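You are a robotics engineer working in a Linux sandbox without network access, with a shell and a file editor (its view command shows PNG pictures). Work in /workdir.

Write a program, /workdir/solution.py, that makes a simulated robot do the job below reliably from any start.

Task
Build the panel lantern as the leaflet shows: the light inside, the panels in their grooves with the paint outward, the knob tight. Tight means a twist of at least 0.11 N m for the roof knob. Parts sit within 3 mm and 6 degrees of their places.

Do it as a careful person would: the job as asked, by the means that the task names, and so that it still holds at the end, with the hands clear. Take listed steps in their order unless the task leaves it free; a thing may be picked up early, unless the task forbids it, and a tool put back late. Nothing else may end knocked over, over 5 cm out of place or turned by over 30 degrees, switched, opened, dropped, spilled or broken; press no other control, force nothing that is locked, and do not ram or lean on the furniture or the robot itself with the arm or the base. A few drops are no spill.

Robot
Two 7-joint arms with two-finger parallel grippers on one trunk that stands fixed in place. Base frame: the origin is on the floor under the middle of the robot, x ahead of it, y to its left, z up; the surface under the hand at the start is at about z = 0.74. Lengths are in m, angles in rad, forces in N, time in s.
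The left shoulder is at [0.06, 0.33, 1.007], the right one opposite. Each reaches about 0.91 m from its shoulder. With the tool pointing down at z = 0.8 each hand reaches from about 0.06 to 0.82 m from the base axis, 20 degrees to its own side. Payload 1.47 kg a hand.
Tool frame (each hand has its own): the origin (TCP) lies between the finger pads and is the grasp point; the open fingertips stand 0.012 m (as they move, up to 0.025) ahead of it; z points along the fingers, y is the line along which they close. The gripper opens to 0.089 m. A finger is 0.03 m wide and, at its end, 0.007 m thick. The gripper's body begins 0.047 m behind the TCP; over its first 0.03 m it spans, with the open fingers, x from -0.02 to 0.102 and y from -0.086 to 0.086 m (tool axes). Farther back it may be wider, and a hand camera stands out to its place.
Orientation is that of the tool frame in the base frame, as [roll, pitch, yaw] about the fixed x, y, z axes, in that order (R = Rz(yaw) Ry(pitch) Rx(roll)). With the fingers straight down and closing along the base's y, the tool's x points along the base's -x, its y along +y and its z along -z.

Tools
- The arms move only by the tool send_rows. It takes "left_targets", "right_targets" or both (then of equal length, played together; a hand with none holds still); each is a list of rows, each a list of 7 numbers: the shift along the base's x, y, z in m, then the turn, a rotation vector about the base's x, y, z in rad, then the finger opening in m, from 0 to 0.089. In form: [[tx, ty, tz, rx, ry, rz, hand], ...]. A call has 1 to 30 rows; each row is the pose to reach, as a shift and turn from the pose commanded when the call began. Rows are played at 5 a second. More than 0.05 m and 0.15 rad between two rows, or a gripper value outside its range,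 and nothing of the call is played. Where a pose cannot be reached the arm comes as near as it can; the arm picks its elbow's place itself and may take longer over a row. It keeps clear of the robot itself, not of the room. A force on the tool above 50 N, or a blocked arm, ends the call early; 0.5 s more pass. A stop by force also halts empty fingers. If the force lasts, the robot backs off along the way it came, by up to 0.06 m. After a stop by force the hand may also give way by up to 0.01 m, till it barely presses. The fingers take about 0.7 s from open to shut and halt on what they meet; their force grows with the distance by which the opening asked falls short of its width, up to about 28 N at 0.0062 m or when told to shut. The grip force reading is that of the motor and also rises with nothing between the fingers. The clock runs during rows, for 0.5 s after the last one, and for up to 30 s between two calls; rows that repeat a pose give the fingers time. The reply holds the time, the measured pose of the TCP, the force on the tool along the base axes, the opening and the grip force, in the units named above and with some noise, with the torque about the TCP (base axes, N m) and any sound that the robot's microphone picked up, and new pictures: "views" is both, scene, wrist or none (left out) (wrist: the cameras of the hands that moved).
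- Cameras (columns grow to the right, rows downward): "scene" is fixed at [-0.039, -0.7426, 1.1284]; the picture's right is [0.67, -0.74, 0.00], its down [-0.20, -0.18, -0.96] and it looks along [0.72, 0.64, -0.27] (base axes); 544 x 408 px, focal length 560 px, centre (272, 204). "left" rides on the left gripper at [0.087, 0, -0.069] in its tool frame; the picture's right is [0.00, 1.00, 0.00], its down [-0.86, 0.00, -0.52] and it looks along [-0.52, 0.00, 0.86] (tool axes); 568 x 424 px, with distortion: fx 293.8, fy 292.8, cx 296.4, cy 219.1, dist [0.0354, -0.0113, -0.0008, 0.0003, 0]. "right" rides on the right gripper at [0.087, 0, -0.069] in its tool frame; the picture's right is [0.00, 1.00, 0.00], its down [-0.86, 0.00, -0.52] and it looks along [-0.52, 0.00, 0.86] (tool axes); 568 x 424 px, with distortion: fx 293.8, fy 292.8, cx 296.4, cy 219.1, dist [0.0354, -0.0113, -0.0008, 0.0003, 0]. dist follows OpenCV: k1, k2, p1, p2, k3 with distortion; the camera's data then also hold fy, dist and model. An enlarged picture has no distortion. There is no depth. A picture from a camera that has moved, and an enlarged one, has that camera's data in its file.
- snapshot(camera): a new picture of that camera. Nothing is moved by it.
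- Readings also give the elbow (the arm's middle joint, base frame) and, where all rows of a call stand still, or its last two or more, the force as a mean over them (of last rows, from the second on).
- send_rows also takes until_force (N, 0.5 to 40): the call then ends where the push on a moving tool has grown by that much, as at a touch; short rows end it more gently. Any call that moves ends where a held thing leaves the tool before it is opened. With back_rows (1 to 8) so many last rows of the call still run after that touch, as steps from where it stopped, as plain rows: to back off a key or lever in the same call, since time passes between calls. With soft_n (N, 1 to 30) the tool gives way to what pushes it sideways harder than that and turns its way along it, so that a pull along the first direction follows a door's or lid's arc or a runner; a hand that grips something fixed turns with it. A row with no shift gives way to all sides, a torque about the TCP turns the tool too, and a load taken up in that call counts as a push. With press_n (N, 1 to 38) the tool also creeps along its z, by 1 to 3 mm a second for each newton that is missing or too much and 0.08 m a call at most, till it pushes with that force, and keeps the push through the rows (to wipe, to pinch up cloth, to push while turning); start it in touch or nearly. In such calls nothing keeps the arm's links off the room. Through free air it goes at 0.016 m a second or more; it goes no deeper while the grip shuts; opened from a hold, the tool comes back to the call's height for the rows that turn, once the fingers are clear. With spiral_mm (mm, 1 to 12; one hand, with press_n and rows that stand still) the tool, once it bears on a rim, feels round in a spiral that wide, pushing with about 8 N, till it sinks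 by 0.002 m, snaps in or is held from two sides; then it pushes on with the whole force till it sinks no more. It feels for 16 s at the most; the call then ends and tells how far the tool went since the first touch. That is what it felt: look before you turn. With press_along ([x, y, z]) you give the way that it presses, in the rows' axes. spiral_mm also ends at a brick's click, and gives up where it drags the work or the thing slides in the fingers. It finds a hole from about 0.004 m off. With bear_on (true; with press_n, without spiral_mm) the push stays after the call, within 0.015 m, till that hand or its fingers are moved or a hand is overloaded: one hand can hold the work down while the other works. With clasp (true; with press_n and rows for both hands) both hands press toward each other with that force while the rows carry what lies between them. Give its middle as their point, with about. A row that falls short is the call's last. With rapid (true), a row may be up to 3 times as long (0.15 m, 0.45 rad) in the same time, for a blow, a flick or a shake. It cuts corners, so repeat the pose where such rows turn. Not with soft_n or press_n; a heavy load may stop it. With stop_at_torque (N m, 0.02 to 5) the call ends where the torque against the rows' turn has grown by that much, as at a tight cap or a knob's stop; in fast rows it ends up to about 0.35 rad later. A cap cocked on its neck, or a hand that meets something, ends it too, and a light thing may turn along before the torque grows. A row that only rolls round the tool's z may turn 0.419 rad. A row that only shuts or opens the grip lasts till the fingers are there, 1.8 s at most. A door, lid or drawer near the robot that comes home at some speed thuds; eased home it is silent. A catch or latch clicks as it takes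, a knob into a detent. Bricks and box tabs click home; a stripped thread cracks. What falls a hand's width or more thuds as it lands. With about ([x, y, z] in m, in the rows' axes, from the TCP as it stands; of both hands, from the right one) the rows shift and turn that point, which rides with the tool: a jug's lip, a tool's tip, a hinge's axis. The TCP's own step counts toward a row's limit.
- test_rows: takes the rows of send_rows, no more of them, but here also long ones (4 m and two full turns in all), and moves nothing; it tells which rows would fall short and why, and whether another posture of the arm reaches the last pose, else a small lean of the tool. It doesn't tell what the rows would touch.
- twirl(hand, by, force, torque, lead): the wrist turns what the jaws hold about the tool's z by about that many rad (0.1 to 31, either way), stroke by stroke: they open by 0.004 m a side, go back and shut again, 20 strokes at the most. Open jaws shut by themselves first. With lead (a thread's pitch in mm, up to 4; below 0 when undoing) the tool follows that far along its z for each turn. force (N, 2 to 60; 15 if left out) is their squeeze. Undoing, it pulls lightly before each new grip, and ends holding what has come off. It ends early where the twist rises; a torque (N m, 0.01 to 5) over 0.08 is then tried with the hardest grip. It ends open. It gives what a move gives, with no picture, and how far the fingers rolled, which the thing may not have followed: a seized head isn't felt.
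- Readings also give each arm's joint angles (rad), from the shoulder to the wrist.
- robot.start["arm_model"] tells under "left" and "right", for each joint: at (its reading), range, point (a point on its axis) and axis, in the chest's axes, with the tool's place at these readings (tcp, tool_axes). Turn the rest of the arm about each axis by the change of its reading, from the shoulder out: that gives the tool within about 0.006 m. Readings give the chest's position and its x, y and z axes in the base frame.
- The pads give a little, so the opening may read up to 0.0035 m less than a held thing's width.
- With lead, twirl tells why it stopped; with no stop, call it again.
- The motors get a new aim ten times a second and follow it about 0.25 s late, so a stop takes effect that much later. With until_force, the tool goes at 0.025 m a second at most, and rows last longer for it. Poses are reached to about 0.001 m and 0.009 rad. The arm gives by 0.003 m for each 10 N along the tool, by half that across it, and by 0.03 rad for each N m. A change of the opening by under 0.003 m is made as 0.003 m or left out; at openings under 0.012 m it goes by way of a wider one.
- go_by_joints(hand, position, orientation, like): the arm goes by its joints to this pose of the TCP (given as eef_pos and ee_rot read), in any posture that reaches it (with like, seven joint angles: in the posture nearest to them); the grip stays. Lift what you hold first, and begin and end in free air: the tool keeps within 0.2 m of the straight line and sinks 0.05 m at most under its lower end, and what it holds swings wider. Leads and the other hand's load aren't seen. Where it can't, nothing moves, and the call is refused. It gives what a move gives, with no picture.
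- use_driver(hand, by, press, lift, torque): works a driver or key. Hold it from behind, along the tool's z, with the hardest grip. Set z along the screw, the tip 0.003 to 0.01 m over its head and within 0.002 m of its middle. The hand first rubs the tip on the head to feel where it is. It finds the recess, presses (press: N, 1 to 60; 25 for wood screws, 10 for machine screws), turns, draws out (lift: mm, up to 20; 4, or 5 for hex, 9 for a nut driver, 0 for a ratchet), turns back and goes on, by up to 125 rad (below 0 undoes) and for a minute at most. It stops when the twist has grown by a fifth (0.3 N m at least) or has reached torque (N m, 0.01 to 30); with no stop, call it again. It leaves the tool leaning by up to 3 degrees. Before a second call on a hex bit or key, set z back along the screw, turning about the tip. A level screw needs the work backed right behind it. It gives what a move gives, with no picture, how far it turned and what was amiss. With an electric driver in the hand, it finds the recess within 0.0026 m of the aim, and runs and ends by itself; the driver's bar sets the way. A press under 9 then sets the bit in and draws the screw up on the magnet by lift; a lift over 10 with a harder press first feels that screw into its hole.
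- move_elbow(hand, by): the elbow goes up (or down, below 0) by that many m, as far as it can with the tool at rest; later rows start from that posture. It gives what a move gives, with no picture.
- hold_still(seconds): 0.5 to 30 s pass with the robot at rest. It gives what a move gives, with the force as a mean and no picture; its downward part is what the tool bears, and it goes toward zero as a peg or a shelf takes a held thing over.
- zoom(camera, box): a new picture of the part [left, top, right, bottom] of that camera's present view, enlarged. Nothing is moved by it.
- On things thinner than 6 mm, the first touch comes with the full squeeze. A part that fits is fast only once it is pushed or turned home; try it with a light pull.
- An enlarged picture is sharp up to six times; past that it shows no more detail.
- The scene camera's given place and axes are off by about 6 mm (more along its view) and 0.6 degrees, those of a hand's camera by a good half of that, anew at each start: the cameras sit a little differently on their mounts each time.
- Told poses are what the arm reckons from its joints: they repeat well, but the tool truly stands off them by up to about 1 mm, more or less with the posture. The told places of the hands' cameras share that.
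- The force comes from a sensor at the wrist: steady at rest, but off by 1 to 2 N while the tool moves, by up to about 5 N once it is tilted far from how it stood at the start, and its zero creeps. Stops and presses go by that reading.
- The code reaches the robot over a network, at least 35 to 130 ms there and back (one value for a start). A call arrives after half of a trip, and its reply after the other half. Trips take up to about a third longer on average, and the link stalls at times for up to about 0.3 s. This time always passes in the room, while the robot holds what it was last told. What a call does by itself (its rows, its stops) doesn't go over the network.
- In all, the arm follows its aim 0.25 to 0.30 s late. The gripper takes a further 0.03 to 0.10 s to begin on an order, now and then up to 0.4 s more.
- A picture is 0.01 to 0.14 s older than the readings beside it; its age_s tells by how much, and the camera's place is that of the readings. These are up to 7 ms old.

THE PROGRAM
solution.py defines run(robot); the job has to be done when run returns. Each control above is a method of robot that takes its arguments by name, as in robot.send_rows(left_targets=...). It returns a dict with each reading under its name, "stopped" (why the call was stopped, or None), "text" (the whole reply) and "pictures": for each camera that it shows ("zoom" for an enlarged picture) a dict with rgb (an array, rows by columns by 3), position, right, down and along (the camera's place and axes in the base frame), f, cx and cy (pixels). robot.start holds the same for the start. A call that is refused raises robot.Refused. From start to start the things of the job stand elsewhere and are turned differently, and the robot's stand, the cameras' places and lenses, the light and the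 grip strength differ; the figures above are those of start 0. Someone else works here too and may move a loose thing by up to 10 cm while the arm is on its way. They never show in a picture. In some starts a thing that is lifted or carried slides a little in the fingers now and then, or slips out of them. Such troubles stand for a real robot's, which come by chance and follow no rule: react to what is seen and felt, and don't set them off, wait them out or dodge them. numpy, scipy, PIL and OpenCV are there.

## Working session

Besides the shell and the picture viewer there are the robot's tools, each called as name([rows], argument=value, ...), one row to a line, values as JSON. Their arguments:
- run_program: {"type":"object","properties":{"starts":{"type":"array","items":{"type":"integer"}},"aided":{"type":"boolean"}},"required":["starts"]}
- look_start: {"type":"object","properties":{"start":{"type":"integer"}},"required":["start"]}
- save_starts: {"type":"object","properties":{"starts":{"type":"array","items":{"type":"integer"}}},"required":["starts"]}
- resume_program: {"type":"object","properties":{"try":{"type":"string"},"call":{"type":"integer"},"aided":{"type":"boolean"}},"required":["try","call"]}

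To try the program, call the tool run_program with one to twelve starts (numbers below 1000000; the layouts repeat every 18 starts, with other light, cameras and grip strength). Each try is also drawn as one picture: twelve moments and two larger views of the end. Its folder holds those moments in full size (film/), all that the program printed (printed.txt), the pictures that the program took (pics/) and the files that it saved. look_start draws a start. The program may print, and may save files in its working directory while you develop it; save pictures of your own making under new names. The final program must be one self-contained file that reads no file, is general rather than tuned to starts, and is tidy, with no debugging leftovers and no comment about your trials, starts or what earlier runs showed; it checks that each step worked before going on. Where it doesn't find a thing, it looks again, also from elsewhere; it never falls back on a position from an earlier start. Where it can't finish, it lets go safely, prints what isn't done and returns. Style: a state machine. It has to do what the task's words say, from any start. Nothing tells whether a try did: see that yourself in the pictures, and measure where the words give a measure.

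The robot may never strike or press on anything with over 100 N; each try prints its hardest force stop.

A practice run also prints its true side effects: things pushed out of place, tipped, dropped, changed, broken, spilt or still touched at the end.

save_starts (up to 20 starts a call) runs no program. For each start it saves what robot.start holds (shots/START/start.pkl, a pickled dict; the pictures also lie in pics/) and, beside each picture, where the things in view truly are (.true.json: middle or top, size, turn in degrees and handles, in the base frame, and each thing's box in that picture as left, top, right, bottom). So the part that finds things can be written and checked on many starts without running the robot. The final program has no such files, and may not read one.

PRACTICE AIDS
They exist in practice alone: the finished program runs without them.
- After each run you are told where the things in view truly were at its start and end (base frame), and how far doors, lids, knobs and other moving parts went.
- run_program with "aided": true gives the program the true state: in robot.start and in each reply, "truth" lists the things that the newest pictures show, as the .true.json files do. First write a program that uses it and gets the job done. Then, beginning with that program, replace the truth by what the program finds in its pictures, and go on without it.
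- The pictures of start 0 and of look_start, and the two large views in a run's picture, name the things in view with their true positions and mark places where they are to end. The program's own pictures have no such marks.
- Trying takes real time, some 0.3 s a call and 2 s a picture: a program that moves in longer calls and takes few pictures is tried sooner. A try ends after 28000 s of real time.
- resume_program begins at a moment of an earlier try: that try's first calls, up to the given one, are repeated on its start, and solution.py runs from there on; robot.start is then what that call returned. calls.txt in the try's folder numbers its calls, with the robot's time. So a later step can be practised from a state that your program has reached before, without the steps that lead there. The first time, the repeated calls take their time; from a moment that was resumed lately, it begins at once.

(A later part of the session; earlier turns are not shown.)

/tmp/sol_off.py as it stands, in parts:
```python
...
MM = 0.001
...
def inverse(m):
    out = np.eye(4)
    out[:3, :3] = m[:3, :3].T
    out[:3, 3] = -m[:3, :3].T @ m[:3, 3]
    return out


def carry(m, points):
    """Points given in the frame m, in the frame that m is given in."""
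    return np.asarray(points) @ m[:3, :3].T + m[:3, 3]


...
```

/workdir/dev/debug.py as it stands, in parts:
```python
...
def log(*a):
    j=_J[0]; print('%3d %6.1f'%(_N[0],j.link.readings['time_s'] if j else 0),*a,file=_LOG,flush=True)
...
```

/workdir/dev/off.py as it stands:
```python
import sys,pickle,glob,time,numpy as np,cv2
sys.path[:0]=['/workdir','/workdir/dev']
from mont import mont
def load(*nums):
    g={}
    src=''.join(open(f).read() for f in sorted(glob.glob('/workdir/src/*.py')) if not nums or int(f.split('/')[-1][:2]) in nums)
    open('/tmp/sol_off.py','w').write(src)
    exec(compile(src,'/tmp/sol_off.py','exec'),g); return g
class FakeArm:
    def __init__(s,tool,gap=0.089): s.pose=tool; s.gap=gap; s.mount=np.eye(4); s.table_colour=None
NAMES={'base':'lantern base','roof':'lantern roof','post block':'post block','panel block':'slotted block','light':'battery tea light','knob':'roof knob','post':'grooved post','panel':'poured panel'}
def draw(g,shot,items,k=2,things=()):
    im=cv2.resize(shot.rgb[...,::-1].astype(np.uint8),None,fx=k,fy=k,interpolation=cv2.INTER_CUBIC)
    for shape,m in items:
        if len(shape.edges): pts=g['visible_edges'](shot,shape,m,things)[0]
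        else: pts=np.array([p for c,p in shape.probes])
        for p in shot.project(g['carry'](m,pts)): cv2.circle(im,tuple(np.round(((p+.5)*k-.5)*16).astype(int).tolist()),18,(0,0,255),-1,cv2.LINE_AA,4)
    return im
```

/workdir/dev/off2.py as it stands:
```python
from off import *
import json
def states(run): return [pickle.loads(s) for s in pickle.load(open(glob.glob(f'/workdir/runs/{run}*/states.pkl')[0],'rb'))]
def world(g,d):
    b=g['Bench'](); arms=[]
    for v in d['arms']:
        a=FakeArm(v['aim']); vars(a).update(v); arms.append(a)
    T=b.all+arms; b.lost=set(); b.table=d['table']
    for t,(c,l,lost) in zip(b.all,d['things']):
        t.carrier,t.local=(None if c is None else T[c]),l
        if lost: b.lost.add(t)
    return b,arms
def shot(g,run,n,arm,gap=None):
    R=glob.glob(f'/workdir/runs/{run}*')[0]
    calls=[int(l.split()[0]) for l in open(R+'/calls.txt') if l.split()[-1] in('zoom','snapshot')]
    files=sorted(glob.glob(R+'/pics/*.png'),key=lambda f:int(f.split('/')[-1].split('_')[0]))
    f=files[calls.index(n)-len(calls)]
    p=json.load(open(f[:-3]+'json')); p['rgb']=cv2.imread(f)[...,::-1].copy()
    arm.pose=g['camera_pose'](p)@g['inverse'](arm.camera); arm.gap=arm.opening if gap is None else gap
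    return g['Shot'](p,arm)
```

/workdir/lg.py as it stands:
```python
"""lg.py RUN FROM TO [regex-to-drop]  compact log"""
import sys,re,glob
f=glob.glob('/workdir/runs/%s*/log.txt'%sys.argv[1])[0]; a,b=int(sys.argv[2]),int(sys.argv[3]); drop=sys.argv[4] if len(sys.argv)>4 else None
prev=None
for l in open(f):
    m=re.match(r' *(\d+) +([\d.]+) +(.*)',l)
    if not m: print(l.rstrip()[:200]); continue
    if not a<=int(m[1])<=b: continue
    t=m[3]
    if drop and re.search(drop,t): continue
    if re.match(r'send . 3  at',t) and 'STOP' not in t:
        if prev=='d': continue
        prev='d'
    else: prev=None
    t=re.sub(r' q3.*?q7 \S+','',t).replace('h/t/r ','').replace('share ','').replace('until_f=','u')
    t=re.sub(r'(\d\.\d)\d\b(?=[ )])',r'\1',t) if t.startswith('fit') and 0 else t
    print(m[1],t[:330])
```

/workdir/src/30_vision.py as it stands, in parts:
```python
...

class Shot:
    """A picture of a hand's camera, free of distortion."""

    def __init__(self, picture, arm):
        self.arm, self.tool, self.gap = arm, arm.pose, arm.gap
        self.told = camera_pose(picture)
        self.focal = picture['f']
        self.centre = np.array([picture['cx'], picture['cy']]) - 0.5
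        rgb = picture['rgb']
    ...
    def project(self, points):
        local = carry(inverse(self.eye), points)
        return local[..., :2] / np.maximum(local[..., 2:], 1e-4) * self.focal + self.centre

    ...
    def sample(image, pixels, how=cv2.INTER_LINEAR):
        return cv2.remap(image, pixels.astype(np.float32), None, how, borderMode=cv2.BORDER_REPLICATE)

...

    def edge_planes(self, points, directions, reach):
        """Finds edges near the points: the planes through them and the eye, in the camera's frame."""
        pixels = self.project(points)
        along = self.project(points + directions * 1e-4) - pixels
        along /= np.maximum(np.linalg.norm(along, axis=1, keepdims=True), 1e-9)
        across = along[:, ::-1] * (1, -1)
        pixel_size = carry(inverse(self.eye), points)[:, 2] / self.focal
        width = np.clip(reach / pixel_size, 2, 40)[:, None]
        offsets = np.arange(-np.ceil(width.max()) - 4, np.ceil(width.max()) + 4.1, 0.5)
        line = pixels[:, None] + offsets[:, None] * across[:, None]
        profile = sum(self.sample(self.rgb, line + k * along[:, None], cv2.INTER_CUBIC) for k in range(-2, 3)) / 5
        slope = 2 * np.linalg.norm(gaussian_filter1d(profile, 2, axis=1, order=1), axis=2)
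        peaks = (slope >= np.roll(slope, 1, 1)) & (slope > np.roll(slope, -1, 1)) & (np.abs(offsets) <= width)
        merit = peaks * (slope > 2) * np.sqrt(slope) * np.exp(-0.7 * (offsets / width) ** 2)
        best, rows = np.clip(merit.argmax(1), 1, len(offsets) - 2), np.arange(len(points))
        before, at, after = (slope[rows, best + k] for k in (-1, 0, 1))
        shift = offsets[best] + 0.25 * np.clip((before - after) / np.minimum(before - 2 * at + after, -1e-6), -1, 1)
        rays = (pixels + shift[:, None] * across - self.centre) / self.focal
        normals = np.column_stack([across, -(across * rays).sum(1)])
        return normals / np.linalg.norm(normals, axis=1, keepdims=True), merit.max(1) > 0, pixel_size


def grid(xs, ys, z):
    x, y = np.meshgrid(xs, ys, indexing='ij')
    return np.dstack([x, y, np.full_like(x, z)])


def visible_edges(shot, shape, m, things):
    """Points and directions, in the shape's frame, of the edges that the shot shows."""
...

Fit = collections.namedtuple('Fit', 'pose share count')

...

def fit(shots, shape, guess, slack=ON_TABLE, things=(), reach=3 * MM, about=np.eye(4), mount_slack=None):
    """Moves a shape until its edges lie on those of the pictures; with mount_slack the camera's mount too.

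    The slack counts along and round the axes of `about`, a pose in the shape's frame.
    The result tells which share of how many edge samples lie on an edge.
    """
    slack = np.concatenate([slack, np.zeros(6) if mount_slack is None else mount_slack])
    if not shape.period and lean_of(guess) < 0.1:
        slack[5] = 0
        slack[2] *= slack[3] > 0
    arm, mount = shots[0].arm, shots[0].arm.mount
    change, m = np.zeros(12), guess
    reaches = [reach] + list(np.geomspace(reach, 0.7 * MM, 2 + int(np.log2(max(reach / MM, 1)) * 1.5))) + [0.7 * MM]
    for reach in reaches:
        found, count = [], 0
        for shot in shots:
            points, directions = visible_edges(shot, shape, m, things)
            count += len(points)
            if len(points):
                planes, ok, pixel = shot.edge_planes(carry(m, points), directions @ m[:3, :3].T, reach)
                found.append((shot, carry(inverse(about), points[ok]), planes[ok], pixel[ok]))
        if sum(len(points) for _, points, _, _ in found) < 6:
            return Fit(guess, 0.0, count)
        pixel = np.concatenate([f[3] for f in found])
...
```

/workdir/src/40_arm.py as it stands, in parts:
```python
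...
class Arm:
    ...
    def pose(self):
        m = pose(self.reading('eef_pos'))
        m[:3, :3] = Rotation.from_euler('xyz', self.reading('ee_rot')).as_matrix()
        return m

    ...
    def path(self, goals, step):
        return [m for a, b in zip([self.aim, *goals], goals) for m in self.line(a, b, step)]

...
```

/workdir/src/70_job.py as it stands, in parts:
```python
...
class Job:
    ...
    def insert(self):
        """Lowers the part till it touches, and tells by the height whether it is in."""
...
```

run_program(starts=[0,1,2,4,5,6,7,8], aided=true)

```text
start 0: the program ran to its end; ended at 762 s after 482 calls; force stops 0; side effects: none; picture: runs/021_start0/film.png
truly, at the start (base frame, m): lantern base middle [0.704, -0.036, 0.751], turned 178.0 degrees; battery tea light middle [0.614, 0.244, 0.758], turned 39.0 degrees; grooved post middle [0.673, -0.194, 0.806], turned -82.0 degrees; grooved post middle [0.681, -0.253, 0.806], turned 98.0 degrees; grooved post middle [0.733, -0.186, 0.806], turned 8.0 degrees; grooved post middle [0.741, -0.245, 0.806], turned -172.0 degrees; poured panel middle [0.537, 0.118, 0.792], turned -81.0 degrees; poured panel middle [0.584, 0.126, 0.792], turned -81.0 degrees; poured panel middle [0.626, 0.133, 0.792], turned -81.0 degrees; poured panel middle [0.673, 0.14, 0.792], turned -81.0 degrees; lantern roof middle [0.657, -0.386, 0.76], turned 26.0 degrees; roof knob middle [0.549, -0.041, 0.754], turned -74.0 degrees; slotted block middle [0.605, 0.129, 0.751], turned -81.0 degrees; post block middle [0.707, -0.22, 0.752], turned -82.0 degrees
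truly, at the end (base frame, m): lantern base middle [0.589, -0.022, 0.751], turned 175.0 degrees; battery tea light middle [0.589, -0.022, 0.774], turned 33.0 degrees; grooved post middle [0.549, 0.025, 0.806], turned -94.0 degrees; grooved post middle [0.635, 0.017, 0.806], turned 176.0 degrees; grooved post middle [0.628, -0.069, 0.806], turned 85.0 degrees; grooved post middle [0.542, -0.061, 0.806], turned -5.0 degrees; poured panel middle [0.592, 0.021, 0.806], turned 175.0 degrees; poured panel middle [0.546, -0.019, 0.806], turned -96.0 degrees; poured panel middle [0.585, -0.065, 0.806], turned -5.0 degrees; poured panel middle [0.632, -0.026, 0.806], turned 84.0 degrees; lantern roof middle [0.657, -0.386, 0.76], turned 26.0 degrees; roof knob middle [0.46, -0.02, 0.754], turned -74.0 degrees; post block middle [0.707, -0.22, 0.752], turned -82.0 degrees; lantern leaflet middle [0.899, 0.0, 0.873], turned -91.0 degrees; slotted block middle [0.604, 0.129, 0.751], turned -81.0 degrees
CHOOSE: the grooves of a post are not seen
ALIGN: the base is not where it was
CHECK: the base is not where it was
CHECK: not seen in its place: post
lost post [([0.628, -0.069, 0.806], 85.0, 0)]

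start 1: the program ran to its end; ended at 328 s after 207 calls; force stops 0; side effects: lantern post on the floor; picture: runs/021_start1/film.png
truly, at the start (base frame, m): lantern base middle [0.645, -0.109, 0.751], turned 6.0 degrees; battery tea light middle [0.755, 0.22, 0.758], turned 136.0 degrees; grooved post middle [0.673, -0.253, 0.806], turned -84.0 degrees; grooved post middle [0.679, -0.313, 0.806], turned 96.0 degrees; grooved post middle [0.733, -0.247, 0.806], turned 6.0 degrees; grooved post middle [0.739, -0.307, 0.806], turned -174.0 degrees; poured panel middle [0.541, 0.066, 0.792], turned -83.0 degrees; poured panel middle [0.588, 0.072, 0.792], turned -83.0 degrees; poured panel middle [0.63, 0.077, 0.792], turned -83.0 degrees; poured panel middle [0.677, 0.083, 0.792], turned -83.0 degrees; lantern roof middle [0.556, -0.303, 0.76], turned -7.0 degrees; roof knob middle [0.699, -0.471, 0.754], turned -43.0 degrees; slotted block middle [0.609, 0.075, 0.751], turned -83.0 degrees; drying rack middle [-0.01, -0.748, 0.879], turned 180.0 degrees
truly, at the end (base frame, m): lantern base middle [0.568, -0.071, 0.751], turned 21.0 degrees; battery tea light middle [0.568, -0.072, 0.774], turned 98.0 degrees; grooved post middle [0.593, -0.015, 0.806], turned -159.0 degrees; grooved post middle [0.512, -0.045, 0.806], turned -69.0 degrees; grooved post middle [0.465, -0.197, 0.01], turned -168.0 degrees; grooved post middle [0.739, -0.307, 0.806], turned -174.0 degrees; poured panel middle [0.541, 0.066, 0.792], turned -83.0 degrees; poured panel middle [0.588, 0.072, 0.792], turned -83.0 degrees; poured panel middle [0.63, 0.077, 0.792], turned -83.0 degrees; poured panel middle [0.677, 0.083, 0.792], turned -83.0 degrees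; lantern roof middle [0.556, -0.303, 0.76], turned -7.0 degrees; roof knob middle [0.699, -0.471, 0.754], turned -43.0 degrees
ALIGN: the base is not where it was
ALIGN: the base is not where it was
ALIGN: the base is not where it was
SURVEY: the right hand did not arrive: stopped in row 8 (right hand): the held thing left the tool; the commanded pose is now the measured one
Not done: post 3, post 4, panel 1, panel 2, panel 3, panel 4, the roof, the knob.

start 2: the program ran to its end; ended at 342 s after 221 calls; force stops 0; side effects: none; picture: runs/021_start2/film.png
truly, at the start (base frame, m): lantern base middle [0.643, -0.03, 0.751], turned -66.0 degrees; battery tea light middle [0.625, 0.255, 0.758], turned 122.0 degrees; grooved post middle [0.663, -0.207, 0.806], turned -91.0 degrees; grooved post middle [0.662, -0.267, 0.806], turned 89.0 degrees; grooved post middle [0.723, -0.208, 0.806], turned -1.0 degrees; grooved post middle [0.722, -0.268, 0.806], turned 179.0 degrees; poured panel middle [0.564, 0.13, 0.792], turned -94.0 degrees; poured panel middle [0.611, 0.127, 0.792], turned -94.0 degrees; poured panel middle [0.654, 0.124, 0.792], turned -94.0 degrees; poured panel middle [0.701, 0.121, 0.792], turned -94.0 degrees; lantern roof middle [0.552, -0.272, 0.76], turned 88.0 degrees; roof knob middle [0.632, -0.414, 0.754], turned 172.0 degrees; slotted block middle [0.632, 0.125, 0.751], turned -94.0 degrees; drying rack middle [-0.06, -0.698, 0.879], turned 180.0 degrees
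truly, at the end (base frame, m): lantern base middle [0.591, -0.038, 0.751], turned -63.0 degrees; battery tea light middle [0.591, -0.038, 0.774], turned 87.0 degrees; grooved post middle [0.533, -0.02, 0.806], turned -63.0 degrees; grooved post middle [0.61, 0.02, 0.806], turned -153.0 degrees; grooved post middle [0.723, -0.208, 0.806], turned -1.0 degrees; grooved post middle [0.573, -0.097, 0.806], turned 27.0 degrees; poured panel middle [0.564, 0.13, 0.792], turned -94.0 degrees; poured panel middle [0.611, 0.127, 0.792], turned -94.0 degrees; poured panel middle [0.654, 0.124, 0.792], turned -94.0 degrees; poured panel middle [0.701, 0.121, 0.792], turned -94.0 degrees; lantern roof middle [0.552, -0.272, 0.76], turned 88.0 degrees; roof knob middle [0.632, -0.414, 0.754], turned 172.0 degrees
CHECK: the base is not where it was
SURVEY: not found: base
SURVEY: not found: base
SURVEY: not found: base
Not done: post 4, panel 1, panel 2, panel 3, panel 4, the roof, the knob.

start 4: the program ran to its end; ended at 488 s after 294 calls; force stops 0; side effects: none; picture: runs/021_start4/film.png
truly, at the start (base frame, m): lantern base middle [0.698, -0.075, 0.751], turned -70.0 degrees; battery tea light middle [0.524, 0.0, 0.758], turned 5.0 degrees; grooved post middle [0.706, -0.298, 0.806], turned -87.0 degrees; grooved post middle [0.709, -0.358, 0.806], turned 93.0 degrees; grooved post middle [0.766, -0.295, 0.806], turned 3.0 degrees; grooved post middle [0.769, -0.354, 0.806], turned -177.0 degrees; poured panel middle [0.635, 0.147, 0.792], turned -103.0 degrees; poured panel middle [0.681, 0.137, 0.792], turned -103.0 degrees; poured panel middle [0.722, 0.127, 0.792], turned -103.0 degrees; poured panel middle [0.768, 0.117, 0.792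], turned -103.0 degrees; lantern roof middle [0.586, -0.309, 0.76], turned -87.0 degrees; roof knob middle [0.502, -0.149, 0.754], turned 77.0 degrees; slotted block middle [0.701, 0.132, 0.751], turned -103.0 degrees
truly, at the end (base frame, m): lantern base middle [0.606, -0.015, 0.751], turned -68.0 degrees; battery tea light middle [0.606, -0.015, 0.774], turned -3.0 degrees; grooved post middle [0.629, 0.041, 0.806], turned -158.0 degrees; grooved post middle [0.55, 0.008, 0.806], turned -68.0 degrees; grooved post middle [0.582, -0.072, 0.806], turned 22.0 degrees; grooved post middle [0.662, -0.039, 0.806], turned 113.0 degrees; poured panel middle [0.59, 0.024, 0.806], turned -157.0 degrees; poured panel middle [0.679, 0.137, 0.792], turned -103.0 degrees; poured panel middle [0.723, 0.127, 0.792], turned -103.0 degrees; poured panel middle [0.767, 0.117, 0.792], turned -103.0 degrees; lantern roof middle [0.586, -0.309, 0.76], turned -87.0 degrees; roof knob middle [0.502, -0.149, 0.754], turned 77.0 degrees; slotted block middle [0.701, 0.132, 0.751], turned -103.0 degrees; lantern leaflet middle [0.941, -0.121, 0.873], turned -88.0 degrees; post block middle [0.737, -0.326, 0.752], turned -87.0 degrees
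CHOOSE: the light is not where it was
GAUGE: the left hand did not arrive: out of reach
ALIGN: the base is not where it was
CHECK: not seen in its place: post
lost post [([0.629, 0.041, 0.806], -158.0, 0)]

start 5: the program ran to its end; ended at 495 s after 312 calls; force stops 0; side effects: none; picture: runs/021_start5/film.png
truly, at the start (base frame, m): lantern base middle [0.601, -0.025, 0.751], turned 39.0 degrees; battery tea light middle [0.747, 0.016, 0.758], turned -132.0 degrees; grooved post middle [0.657, -0.255, 0.806], turned -83.0 degrees; grooved post middle [0.664, -0.314, 0.806], turned 97.0 degrees; grooved post middle [0.717, -0.248, 0.806], turned 7.0 degrees; grooved post middle [0.724, -0.307, 0.806], turned -173.0 degrees; poured panel middle [0.557, 0.193, 0.792], turned -97.0 degrees; poured panel middle [0.604, 0.187, 0.792], turned -97.0 degrees; poured panel middle [0.646, 0.182, 0.792], turned -97.0 degrees; poured panel middle [0.693, 0.176, 0.792], turned -97.0 degrees; lantern roof middle [0.524, -0.356, 0.76], turned 118.0 degrees; roof knob middle [0.557, -0.204, 0.754], turned -72.0 degrees; slotted block middle [0.625, 0.185, 0.751], turned -97.0 degrees
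truly, at the end (base frame, m): lantern base middle [0.595, -0.02, 0.751], turned 37.0 degrees; battery tea light middle [0.596, -0.02, 0.774], turned -124.0 degrees; grooved post middle [0.603, 0.04, 0.806], turned -143.0 degrees; grooved post middle [0.535, -0.013, 0.806], turned -53.0 degrees; grooved post middle [0.587, -0.081, 0.806], turned 37.0 degrees; grooved post middle [0.655, -0.028, 0.806], turned 127.0 degrees; poured panel middle [0.57, 0.014, 0.806], turned -142.0 degrees; poured panel middle [0.561, -0.047, 0.806], turned -53.0 degrees; poured panel middle [0.647, 0.182, 0.792], turned -97.0 degrees; poured panel middle [0.691, 0.177, 0.792], turned -97.0 degrees; lantern roof middle [0.524, -0.356, 0.76], turned 118.0 degrees; roof knob middle [0.557, -0.204, 0.754], turned -72.0 degrees; post block middle [0.691, -0.281, 0.752], turned -83.0 degrees; lantern leaflet middle [0.894, 0.012, 0.873], turned -88.0 degrees; slotted block middle [0.624, 0.185, 0.751], turned -97.0 degrees
ALIGN: the base is not where it was
CHECK: not seen in its place: light, post
lost post [([0.587, -0.081, 0.806], 37.0, 0)]

start 6: the program ran to its end; ended at 62 s after 34 calls; force stops 0; side effects: none; picture: runs/021_start6/film.png
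truly, at the start (base frame, m): lantern base middle [0.605, -0.035, 0.751], turned -99.0 degrees; battery tea light middle [0.466, 0.024, 0.758], turned -72.0 degrees; grooved post middle [0.699, -0.201, 0.806], turned -109.0 degrees; grooved post middle [0.679, -0.258, 0.806], turned 71.0 degrees; grooved post middle [0.755, -0.22, 0.806], turned -19.0 degrees; grooved post middle [0.736, -0.277, 0.806], turned 161.0 degrees; poured panel middle [0.527, 0.148, 0.792], turned -72.0 degrees; poured panel middle [0.572, 0.163, 0.792], turned -72.0 degrees; poured panel middle [0.613, 0.176, 0.792], turned -72.0 degrees; poured panel middle [0.657, 0.191, 0.792], turned -72.0 degrees; lantern roof middle [0.546, -0.288, 0.76], turned 62.0 degrees; roof knob middle [0.721, -0.083, 0.754], turned -58.0 degrees; slotted block middle [0.592, 0.169, 0.751], turned -72.0 degrees
truly, at the end (base frame, m): lantern base middle [0.605, -0.035, 0.751], turned -99.0 degrees; battery tea light middle [0.466, 0.024, 0.758], turned -72.0 degrees; grooved post middle [0.699, -0.201, 0.806], turned -109.0 degrees; grooved post middle [0.679, -0.258, 0.806], turned 71.0 degrees; grooved post middle [0.755, -0.22, 0.806], turned -19.0 degrees; grooved post middle [0.736, -0.277, 0.806], turned 161.0 degrees; poured panel middle [0.527, 0.148, 0.792], turned -72.0 degrees; poured panel middle [0.572, 0.163, 0.792], turned -72.0 degrees; poured panel middle [0.613, 0.176, 0.792], turned -72.0 degrees; poured panel middle [0.657, 0.191, 0.792], turned -72.0 degrees; lantern roof middle [0.546, -0.288, 0.76], turned 62.0 degrees; roof knob middle [0.721, -0.083, 0.754], turned -58.0 degrees; slotted block middle [0.592, 0.169, 0.751], turned -72.0 degrees; post block middle [0.717,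 -0.239, 0.752], turned -109.0 degrees
lost light [([0.466, 0.024, 0.758], -72.0, 0)]

start 7: the program ran to its end; ended at 557 s after 351 calls; force stops 0; side effects: none; picture: runs/021_start7/film.png
truly, at the start (base frame, m): lantern base middle [0.681, -0.02, 0.751], turned 11.0 degrees; battery tea light middle [0.507, 0.06, 0.758], turned 95.0 degrees; grooved post middle [0.673, -0.191, 0.806], turned -90.0 degrees; grooved post middle [0.673, -0.251, 0.806], turned 90.0 degrees; grooved post middle [0.733, -0.19, 0.806], turned 0.0 degrees; grooved post middle [0.733, -0.25, 0.806], turned -180.0 degrees; poured panel middle [0.549, 0.215, 0.792], turned -118.0 degrees; poured panel middle [0.591, 0.193, 0.792], turned -118.0 degrees; poured panel middle [0.629, 0.174, 0.792], turned -118.0 degrees; poured panel middle [0.671, 0.152, 0.792], turned -118.0 degrees; lantern roof middle [0.527, -0.326, 0.76], turned 132.0 degrees; roof knob middle [0.603, -0.155, 0.754], turned -156.0 degrees; post block middle [0.703, -0.22, 0.752], turned -90.0 degrees; slotted block middle [0.61, 0.183, 0.751], turned -118.0 degrees
truly, at the end (base frame, m): lantern base middle [0.62, 0.004, 0.751], turned 23.0 degrees; battery tea light middle [0.62, 0.004, 0.774], turned 89.0 degrees; grooved post middle [0.563, 0.026, 0.806], turned -67.0 degrees; grooved post middle [0.642, 0.061, 0.806], turned -157.0 degrees; grooved post middle [0.676, -0.018, 0.806], turned 113.0 degrees; grooved post middle [0.597, -0.053, 0.806], turned 23.0 degrees; poured panel middle [0.603, 0.044, 0.806], turned -157.0 degrees; poured panel middle [0.581, -0.014, 0.806], turned -67.0 degrees; poured panel middle [0.637, -0.035, 0.806], turned 25.0 degrees; poured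 panel middle [0.669, 0.153, 0.792], turned -118.0 degrees; lantern roof middle [0.527, -0.326, 0.76], turned 132.0 degrees; roof knob middle [0.603, -0.155, 0.754], turned -156.0 degrees; slotted block middle [0.609, 0.184, 0.751], turned -118.0 degrees; post block middle [0.703, -0.22, 0.752], turned -90.0 degrees; lantern leaflet middle [0.88, -0.064, 0.873], turned -88.0 degrees
GAUGE: the panel does not touch down where it should
CHECK: not seen in its place: post, post, post
lost post [([0.563, 0.026, 0.806], -67.0, 0), ([0.642, 0.061, 0.806], -157.0, 0), ([0.597, -0.053, 0.806], 23.0, 0)]

start 8: the program ran to its end; ended at 69 s after 35 calls; force stops 0; side effects: none; picture: runs/021_start8/film.png
truly, at the start (base frame, m): lantern base middle [0.664, -0.064, 0.751], turned 115.0 degrees; battery tea light middle [0.5, -0.096, 0.758], turned -17.0 degrees; grooved post middle [0.675, -0.222, 0.806], turned -86.0 degrees; grooved post middle [0.679, -0.282, 0.806], turned 94.0 degrees; grooved post middle [0.735, -0.218, 0.806], turned 4.0 degrees; grooved post middle [0.739, -0.278, 0.806], turned -176.0 degrees; poured panel middle [0.572, 0.19, 0.792], turned -120.0 degrees; poured panel middle [0.613, 0.167, 0.792], turned -120.0 degrees; poured panel middle [0.65, 0.145, 0.792], turned -120.0 degrees; poured panel middle [0.691, 0.122, 0.792], turned -120.0 degrees; lantern roof middle [0.548, -0.361, 0.76], turned -119.0 degrees; roof knob middle [0.816, -0.411, 0.754], turned 58.0 degrees; post block middle [0.707, -0.25, 0.752], turned -86.0 degrees; slotted block middle [0.632, 0.156, 0.751], turned -120.0 degrees
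truly, at the end (base frame, m): lantern base middle [0.664, -0.064, 0.751], turned 115.0 degrees; battery tea light middle [0.5, -0.096, 0.758], turned -17.0 degrees; grooved post middle [0.675, -0.222, 0.806], turned -86.0 degrees; grooved post middle [0.679, -0.282, 0.806], turned 94.0 degrees; grooved post middle [0.735, -0.218, 0.806], turned 4.0 degrees; grooved post middle [0.739, -0.278, 0.806], turned -176.0 degrees; poured panel middle [0.572, 0.19, 0.792], turned -120.0 degrees; poured panel middle [0.613, 0.167, 0.792], turned -120.0 degrees; poured panel middle [0.65, 0.145, 0.792], turned -120.0 degrees; poured panel middle [0.691, 0.122, 0.792], turned -120.0 degrees; lantern roof middle [0.548, -0.361, 0.76], turned -119.0 degrees; post block middle [0.707, -0.25, 0.752], turned -86.0 degrees; slotted block middle [0.632, 0.156, 0.751], turned -120.0 degrees; lantern leaflet middle [0.883, -0.023, 0.873], turned -90.0 degrees
lost light [([0.5, -0.096, 0.758], -17.0, 0)]
```

```bash
cd /workdir; cat > tr.py <<'E'
"""tr.py RUNGLOB [n]  lines before each trouble"""
import sys,glob,re
n=int(sys.argv[2]) if len(sys.argv)>2 else 2
for f in sorted(glob.glob('/workdir/runs/%s*/log.txt'%sys.argv[1])):
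    L=open(f).read().split('\n')
    for i,l in enumerate(L):
        if 'TROUBLE' in l or 'Traceback' in l:
            print('--',f.split('/')[-2][4:],re.sub(r' +',' ',l)[:120])
            for x in L[max(0,i-n):i]: print('    ',re.sub(r' +',' ',re.sub(r' q3.*?q7 \S+|h/t/r |share ','',x))[:135])
E
python3 tr.py 021 1; for s in 0 1 2 4 5 7; do echo -n "$s: "; grep RESULT runs/021_start$s/log.txt | awk '{printf "%s%s%s(%s) ",$4,$6,substr($7,1,1),$NF}'; echo; done
```

```text
-- start0 148 259.2 TROUBLE the grooves of a post are not seen
     148 259.2 fit post [148] 0.80 n 44 d (-0.11 0.09 0.14 | -0.06 -0.07 -0.16) at 741.3 -245.4 748.4 T -0.2 0.3 -0.4 y-180 t0
-- start0 259 399.9 TROUBLE the base is not where it was
     259 399.9 fit base [259] 0.08 n 51 d (3.04 -1.88 0.00 | 0.00 0.00 0.05) at 594.5 -24.9 740.5 T -4.5 2.9 -0.5 y-1 t0
-- start0 437 677.5 TROUBLE the base is not where it was
     437 677.5 fit base [437] 0.28 n 452 d (-2.33 0.34 -0.12 | 0.00 0.00 0.37) at 585.3 -22.0 739.1 T 3.7 -0.0 0.9 y-0 t0
-- start0 469 740.7 TROUBLE not seen in its place: post
     469 740.7 fit post [469] 0.63 n 86 d (1.06 -0.98 0.10 | -0.52 -0.85 -1.54) at 543.3 -63.0 746.1 T -0.2 1.2 1.9 y-0 t0
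-- start1 188 294.7 TROUBLE the base is not where it was
     188 294.7 fit base [188] 0.57 n 76 d (-0.03 -0.47 0.49 | 0.00 0.00 -1.09) at 567.3 -71.5 740.3 T 0.7 0.5 -0.3 y1 t0
-- start1 195 306.1 TROUBLE the base is not where it was
     195 306.1 fit base [195] 0.57 n 189 d (0.72 3.36 -0.22 | 0.00 0.00 2.47) at 566.6 -67.7 739.6 T 1.4 -3.3 0.4 y-2 t0
-- start1 202 317.1 TROUBLE the base is not where it was
     202 317.1 fit base [202] 0.60 n 189 d (0.50 3.07 -0.35 | 0.00 0.00 2.48) at 566.5 -68.0 739.4 T 1.5 -3.0 0.6 y-2 t0
-- start1 203 319.5 TROUBLE the right hand did not arrive: stopped in row 8 (right hand): the held thing left the tool; the comman
     203 319.5 send r 8 at 510.0 -249.9 1110.3 -0.3 29.7 -0.0 F [ 0. -0.1 -0.4] Tz -0.01 gap 0.0 STOP row 8 (right hand): the held thing lef
-- start2 207 320.2 TROUBLE the base is not where it was
     207 320.2 fit base [207] 0.15 n 289 d (2.73 4.21 1.41 | 0.00 0.00 -3.44) at 592.0 -33.4 745.8 T -1.0 -4.6 -5.8 y3 t0
-- start2 211 326.5 TROUBLE not found: base
     211 326.5 fit knob [211] 0.00 n 0 d (0.00 0.00 0.00 | 0.00 0.00 0.00) at 632.3 -415.0 740.0 T -0.3 1.0 -0.5 y0 t0
-- start2 215 331.7 TROUBLE not found: base
     215 331.7 fit knob [215] 0.73 n 56 d (-0.03 0.46 0.00 | 0.00 0.00 0.00) at 632.3 -414.6 740.0 T -0.3 0.6 -0.5 y0 t0
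-- start2 219 337.2 TROUBLE not found: base
     219 337.2 fit knob [219] 0.83 n 59 d (1.03 0.02 0.00 | 0.00 0.00 0.00) at 633.3 -415.0 740.0 T -1.3 1.0 -0.5 y0 t0
-- start4  62 135.8 TROUBLE the light is not where it was
      62 135.8 fit light [62] 0.58 n 48 d (2.80 -2.20 0.00 | 0.00 0.00 0.00) at 522.8 117.8 740.0 T 1.2 -0.8 -0.5 y0 t0
-- start4 242 410.9 TROUBLE the left hand did not arrive: out of reach
     242 410.9 send l 8 at 589.1 25.2 938.7 22.3 -0.2 -0.1 F [-0.4 0. -0.1] Tz 0.0 gap 3.9 
-- start4 258 429.7 TROUBLE the base is not where it was
     258 429.7 fit base [258] 0.39 n 334 d (5.47 1.94 3.87 | 0.00 0.00 -0.87) at 611.3 -9.5 748.0 T -6.3 -5.5 -8.0 y1 t0
-- start4 281 467.8 TROUBLE not seen in its place: post
     281 467.8 fit post [281] 0.30 n 20 d (-2.11 1.71 0.00 | -0.52 -0.65 1.35) at 631.1 40.8 747.4 T -2.8 0.8 0.6 y-1 t0
-- start5 242 394.5 TROUBLE the base is not where it was
     242 394.5 fit base [242] 0.35 n 370 d (-1.98 -3.25 4.46 | 0.00 0.00 0.27) at 595.4 -25.5 749.7 T -0.4 6.5 -9.7 y0 t0
-- start5 299 473.2 TROUBLE not seen in its place: light, post
     299 473.2 fit post [299] 0.76 n 58 d (-0.23 -0.99 0.11 | -0.26 -0.07 -1.68) at 533.4 -13.8 748.3 T 1.7 0.4 -0.3 y0 t0
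-- start7 242 386.8 TROUBLE the panel does not touch down where it should
     242 386.8 send l 7 until_f=3 at 599.9 34.4 939.3 24.7 -0.4 0.3 F [ 0.2 -0.3 0.5] Tz 0.0 gap 4.0 
-- start7 338 536.5 TROUBLE not seen in its place: post, post, post
     338 536.5 fit post [338] 0.35 n 48 d (0.36 -0.65 0.05 | 0.65 0.46 -0.91) at 599.3 -53.6 748.7 T -2.9 1.2 -0.7 y0 t0
0: knob0R(0.3) light0R(2.1) post0R(1.0) post0R(-0.6) post1G(13.9) post2G(12.8) post3A(14.2) post0R(-1.3) post0R(0.0) panel0R(0.1) panel0R(-1.2) panel0R(-0.1) panel0R(1.6) 
1: light1G(4.0) light2G(4.5) light3G(3.3) light3R(-0.1) post0R(-0.0) post0R(-0.0) 
2: light1G(2.6) light2G(5.1) light2R(1.0) post0R(1.0) post1G(11.6) post1R(-1.0) post0R(-1.4) 
4: light0R(-2.5) light0R(-0.4) post0R(-0.2) post0R(1.0) post0R(-0.1) post0R(0.2) panel1G(-1.2) panel0R(-1.0) 
5: light0R(-0.8) light0R(0.1) post0R(0.1) post0R(0.6) post0R(0.3) post0R(0.1) panel0R(-0.3) panel0R(-1.3) 
7: light0R(0.3) post0R(-0.7) post0R(-1.0) post0R(-0.7) post0R(0.5) panel1G(-5.4) panel0R(-0.7) panel0R(-0.2) panel1G(89.8) panel1R(0.0) 
```

```bash
cd /workdir; cat > /tmp/e.py <<'E'
import sys; sys.path.insert(0,'dev'); from ed import *
cut(V,"    def edge_planes(self","def grid(",'''    def crossings(self, points, directions, reach):
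        """Lines across the edges at the points: where they lie and how steeply the colour changes along them."""
        pixels = self.project(points)
        along = self.project(points + directions * 1e-4) - pixels
        along /= np.maximum(np.linalg.norm(along, axis=1, keepdims=True), 1e-9)
        across = along[:, ::-1] * (1, -1)
        pixel_size = carry(inverse(self.eye), points)[:, 2] / self.focal
        width = np.clip(reach / pixel_size, 2, 60)[:, None]
        offsets = np.arange(-np.ceil(width.max()) - 4, np.ceil(width.max()) + 4.1, 0.5)
        line = pixels[:, None] + offsets[:, None] * across[:, None]
        profile = sum(self.sample(self.rgb, line + k * along[:, None], cv2.INTER_CUBIC) for k in range(-2, 3)) / 5
        slope = 2 * np.linalg.norm(gaussian_filter1d(profile, 2, axis=1, order=1), axis=2)
        peaks = (slope >= np.roll(slope, 1, 1)) & (slope > np.roll(slope, -1, 1)) & (slope > 2) & (np.abs(offsets) <= width)
        return Crossings(pixels, across, pixel_size, offsets, width, slope, peaks)

    def planes(self, pixels, across):
        """Normals, in the camera's frame, of the planes through the eye and lines in the picture."""
        return np.column_stack([across, -(across * (pixels - self.centre) / self.focal).sum(1)])

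    def edge_planes(self, points, directions, reach):
        """Finds edges near the points: the planes through them and the eye, which were found, and the pixels' size."""
        pixels, across, pixel_size, offsets, width, slope, peaks = self.crossings(points, directions, reach)
        merit = peaks * np.sqrt(slope) * np.exp(-0.7 * (offsets / width) ** 2)
        best, rows = np.clip(merit.argmax(1), 1, len(offsets) - 2), np.arange(len(points))
        before, at, after = (slope[rows, best + k] for k in (-1, 0, 1))
        shift = offsets[best] + 0.25 * np.clip((before - after) / np.minimum(before - 2 * at + after, -1e-6), -1, 1)
        normals = self.planes(pixels + shift[:, None] * across, across)
        return normals / np.linalg.norm(normals, axis=1, keepdims=True), merit.max(1) > 0, pixel_size


''')
sub(V,"class Shot:","Crossings = collections.namedtuple('Crossings', 'pixels across pixel_size offsets width slope peaks')\n\n\nclass Shot:")
sub(V,"def fit(shots",'''def scan(shots, shape, guess, slack, things, reach, about):
    """Of very many steps within reach, the one that lays most of the shape's edges on edges of the pictures."""
    tables, lever = [], np.zeros(6)
    for shot in shots:
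        points, directions = visible_edges(shot, shape, guess, things)
        if len(points):
            lines = shot.crossings(carry(guess, points), directions @ guess[:3, :3].T, 1.5 * reach)
            own = shot.planes(lines.pixels, lines.across) @ (inverse(shot.eye) @ guess @ about)[:3, :3]
            slopes = np.hstack([own, np.cross(carry(inverse(about), points), own)])
            blur = max(2.0, 0.8 * MM / np.median(lines.pixel_size))
            merit = 2.5 * blur * gaussian_filter1d(lines.peaks * np.sqrt(np.minimum(lines.slope / 10, 1)), blur, axis=1)
            tables.append((2 * slopes / lines.pixel_size[:, None], np.minimum(merit, 1)))
            lever = np.maximum(lever, np.abs(slopes).max(0))
    dice, best = np.random.default_rng(0), np.zeros((1, 6))
    spread = np.minimum(1, 0.6 * reach / np.maximum(lever * slack, 1e-9)) * (slack > 0)
    for narrow in (1, 0.4, 0.15) if tables else ():
        trials = np.vstack([best, dice.choice(best, 1000) + dice.normal(size=(1000, 6)) * spread * narrow])
        hits = [merit[np.arange(len(merit)), np.clip(np.rint(trials * slack @ slopes.T + merit.shape[1] // 2),
                                                     0, merit.shape[1] - 1).astype(int)] for slopes, merit in tables]
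        best = trials[np.argsort(0.008 * (trials ** 2).sum(1) - np.hstack(hits).mean(1))[:12]]
    return best[0]


def fit(shots''')
sub(V,"""    change, m = np.zeros(12), guess
""","""    change, m = np.zeros(12), guess
    if mount_slack is None and SCAN[0]:
        change[:6] = scan(shots, shape, guess, slack[:6], things, reach, about)
        m, reach = guess @ about @ pose(*(change * slack)[:6].reshape(2, 3)) @ inverse(about), 1.2 * MM
""")
sub(V,"Fit = collections","SCAN = [True]\nFit = collections")
E
python3 /tmp/e.py; cat > dev/t5.py <<'E'
from off2 import *
import re
g=load(); MM=1e-3
cases=[]
for run in sys.argv[1:]:
    S=states(run); L=open(glob.glob(f'/workdir/runs/{run}*/log.txt')[0]).read()
    for m in re.finditer(r'fit base \[(\d+)\] share (\S+) n (\d+).*? at (\S+) (\S+) (\S+)  T (\S+) (\S+) (\S+) y(\S+)',L):
        n=int(m[1]); d=[d for d in S if d['call']<n][-1]
        if d['state'] not in('ALIGN','CHECK'): continue
        b,arms=world(g,d); nr=sum(t.carrier is b.base for t in b.all)
        if nr<2: continue
        cases.append((run,n,d,np.array([float(m[4])+float(m[7]),float(m[5])+float(m[8])])*MM,float(m[2]),nr))
rng=np.random.default_rng(0)
res=[]
for run,n,d,xy,share,nr in cases[::2]+[c for c in cases if c[4]<0.6]:
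    b,arms=world(g,d); mv=d['move']; arm=(b.all+arms)[mv['arm']]
    try: s=shot(g,run,n,arm,mv['grasp'][2] if d['state']=='ALIGN' else None)
    except IndexError: continue
    for t in b.all:
        if t.carrier is b.base:
            t.local=min([g['LIGHT_SEAT']] if t is b.light else g['POST_SEATS'] if t.shape is g['POST'] else g['PANEL_SEATS'],key=lambda m:np.linalg.norm((m-t.local)[:3,3]))
    yaw=g['yaw_of'](b.base.pose); row=[]
    for scan in(False,True):
        g['SCAN'][0]=scan; out=[]; t0=time.time(); r2=np.random.default_rng(n)
        for k in range(3):
            b.base.pose=g['upright'](*(xy+r2.uniform(-3,3,2)*MM),0.74,yaw+r2.uniform(-.03,.03))
            r=b.fit([s],b.base,g['freedom'](3,3,0.7,0,0,2),5*MM); out.append((np.linalg.norm(r.pose[:2,3]-xy)*1000,r.share,r.pose[2,3]*1000-740))
        row.append(out); dt=(time.time()-t0)/3
    res.append(row); o=np.array(row)
    if o[1,:,0].max()>2.2 or o[1,:,1].min()<0.6: print(run,n,d['state'],nr,'was %.2f'%share,'n',r.count,'icp',np.round(o[0,:,0],1),np.round(o[0,:,1],2),'scan',np.round(o[1,:,0],1),np.round(o[1,:,1],2),np.round(o[1,:,2],1))
o=np.array(res); print(len(o),'bad icp',(o[:,0,:,0]>2.2).mean(),'bad scan',(o[:,1,:,0]>2.2).mean(),'share',np.percentile(o[:,1,:,1],[2,10,50]),'t',dt)
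E
cd dev; time python3 t5.py 021_start0 021_start1 021_start2 021_start4 021_start5 021_start7
```

```text
021_start5 127 ALIGN 2 was 0.70 n 90 icp [2.3 2.3 2.3] [0.82 0.82 0.81] scan [2.2 2.3 2.3] [0.79 0.84 0.82] [ 0.1 -0.  -0.1]
102 bad icp 0.013071895424836602 bad scan 0.00980392156862745 share [0.72454685 0.79166667 0.86507315] t 0.12030116717020671
real	1m1.236s
user	1m22.026s
sys	0m1.182s
```

```bash
cd /workdir; for r in 021_start1 021_start2; do python3 - $r <<'E'
import re,sys
L=open(f'/workdir/runs/{sys.argv[1]}/log.txt').read().split('\n')
for i,l in enumerate(L):
    if 'RESULT light' in l:
        for k in ('fit light','fit base'): print(re.sub(r' +',' ',[x for x in L[:i] if k in x][-1])[:130])
        for x in L[i-1:i+1]: print(re.sub(r' +',' ',re.sub(r' q3.*','',x))[:140])
E
done; python3 lg.py 021_start4 236 243 'fit' | cut -c1-150
```

```text
 52 109.5 fit light [52] share 0.75 n 40 d (-2.99 -0.01 0.04 | 0.01 -0.05 0.00) at 567.0 -68.8 756.8 T 1.1 -1.2 7.7 y0 t10
 52 109.5 fit base [52] share 0.82 n 66 d (-0.42 0.28 0.01 | 0.00 0.00 0.06) at 568.7 -70.4 739.8 T -0.7 -0.6 0.2 y-1 t0
 53 112.4 send l 8 until_f=3 at 570.7 -71.8 790.8 h/t/r -38.3 -9.7 0.2 F [-0.2 -0.7 0.3] Tz -0.01 gap 36.8
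 53 112.4 RESULT light try 1 GAUGE off x 0.03..0.08 y 0.35..0.41 left 4.0
 68 126.4 fit light [68] share 0.81 n 37 d (-0.32 0.25 0.00 | -0.01 0.01 0.00) at 569.1 -70.3 764.6 T -0.1 -0.6 0.9 y-0 t10
 68 126.4 fit base [68] share 0.75 n 64 d (-0.09 0.29 0.00 | 0.00 0.00 0.11) at 568.7 -70.5 739.8 T -0.7 -0.5 0.2 y-1 t0
 69 128.8 send l 7 until_f=3 at 572.0 -72.7 792.3 h/t/r -38.7 -9.9 0.1 F [ 0.2 -0.2 0.8] Tz 0.02 gap 36.8
 69 128.8 RESULT light try 2 GAUGE off x 0.13..0.24 y 0.38..0.48 left 4.5
 81 140.1 fit light [81] share 0.82 n 40 d (0.07 -0.25 -0.01 | 0.00 0.01 -0.00) at 569.6 -71.2 764.5 T 4.0 -3.5 6.1 y0 t10
 81 140.1 fit base [81] share 0.72 n 61 d (0.07 -0.06 -0.02 | 0.00 0.00 -0.02) at 568.8 -70.5 739.5 T -0.8 -0.5 0.5 y-1 t0
 82 142.8 send l 8 until_f=3 at 576.4 -75.8 797.9 h/t/r -38.2 -9.8 -0.6 F [ 0. -0.1 0.7] Tz 0.01 gap 36.8
 82 142.8 RESULT light try 3 GAUGE off x 1.05..1.19 y -0.08..0.06 left 3.3
 98 158.5 fit light [98] share 0.82 n 39 d (0.11 0.10 0.00 | -0.00 0.01 -0.00) at 568.1 -70.2 764.4 T 2.9 -2.8 4.1 y-0 t12
 98 158.5 fit base [98] share 0.75 n 67 d (0.23 0.10 0.00 | 0.00 0.00 -0.07) at 568.7 -70.6 739.5 T -0.7 -0.4 0.5 y-1 t0
100 162.0 send l 3 until_f=4 at 574.5 -75.0 792.6 h/t/r -38.5 -11.9 -0.1 F [ 0.3 -0.4 0.4] Tz 0.01 gap 36.8
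100 162.0 RESULT light try 3 RELEASE off x -0.72..-0.68 y -0.07..-0.03 left -0.1
 52 107.3 fit light [52] share 0.89 n 35 d (0.29 -0.03 0.07 | -0.01 0.10 0.00) at 590.4 -35.1 766.1 T -1.6 1.2 -2.6 y-0 t0
 52 107.3 fit base [52] share 0.99 n 70 d (0.08 -0.01 0.18 | 0.00 0.00 0.02) at 590.3 -34.9 740.1 T 0.7 -0.1 -0.1 y0 t0
 55 112.3 send l 3 until_f=7 at 589.4 -35.0 789.8 h/t/r -33.4 -0.1 -0.1 F [0.4 0.1 0.5] Tz 0.0 gap 36.7
 55 112.3 RESULT light try 1 GAUGE off x 0.12..0.28 y -0.21..-0.05 left 2.6
 73 130.5 fit light [73] share 0.85 n 40 d (0.11 -0.21 0.04 | 0.01 -0.02 0.00) at 589.5 -34.6 765.2 T -2.5 1.5 -0.7 y0 t16
 73 130.5 fit base [73] share 1.00 n 69 d (-0.06 -0.05 -0.18 | 0.00 0.00 0.01) at 589.6 -34.6 739.8 T 0.4 -0.4 0.2 y0 t0
 74 132.8 send l 8 until_f=3 at 583.8 -31.0 793.1 h/t/r -33.0 16.3 -0.1 F [0.3 1.1 0.5] Tz -0.04 gap 36.7
 74 132.8 RESULT light try 2 GAUGE off x -0.16..-0.01 y -0.13..0.02 left 5.1
 92 151.8 fit light [92] share 0.62 n 48 d (-1.34 1.21 -0.00 | -0.00 0.02 0.00) at 589.6 -33.6 757.2 T 1.3 -0.4 12.3 y0 t13
 92 151.8 fit base [92] share 0.94 n 70 d (0.11 0.03 -0.04 | 0.00 0.00 0.05) at 589.8 -34.6 740.0 T 0.2 -0.4 0.0 y0 t0
 94 155.8 send l 3 until_f=4 at 588.2 -32.2 794.2 h/t/r -33.2 12.9 -0.4 F [0. 0.7 0.1] Tz -0.02 gap 36.7
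 94 155.8 RESULT light try 2 RELEASE off x 0.80..0.88 y -0.31..-0.23 left 1.0
236 send l 3  at 589.0 24.8 940.4 22.3 -0.2 -0.1 F [ 0.   0.4 -0.1] Tz 0.0 gap 3.9 
237 INSERT panel 1 left panel try 0
238 send l 7 u3 at 589.0 24.9 933.0 22.3 -0.3 -0.1 F [-0.2  0.2  0.1] Tz 0.0 gap 3.9 
239 send l 30 u4 at 589.1 24.3 846.3 22.3 -0.3 -0.1 F [-0.2  0.5  1.9] Tz 0.0 gap 3.9 
240 send l 1 u4 at 589.2 24.0 846.3 22.3 -0.3 -0.1 F [-1.3  0.7  5.4] Tz 0.01 gap 3.9 
241 send l 2 u7 at 589.4 23.8 846.2 22.3 -0.3 -0.2 F [-3.2  0.7 10.9] Tz 0.03 gap 3.9 
241 RESULT panel try 1 GAUGE off x 0.19..0.20 y -0.11..0.04 left -1.2
241 GAUGE panel 1 left panel try 1
242 send l 8  at 589.1 25.2 938.7 22.3 -0.2 -0.1 F [-0.4  0.  -0.1] Tz 0.0 gap 3.9 
242 TROUBLE the left hand did not arrive: out of reach
242 RECOVER panel 1 left panel try 1
242 SURVEY panel 1 left panel try 0
243 send l 8  at 509.7 129.6 1109.6 -0.1 29.8 0.1 F [ 0.2 -0.9 -1.4] Tz 0.07 gap 3.9 
```

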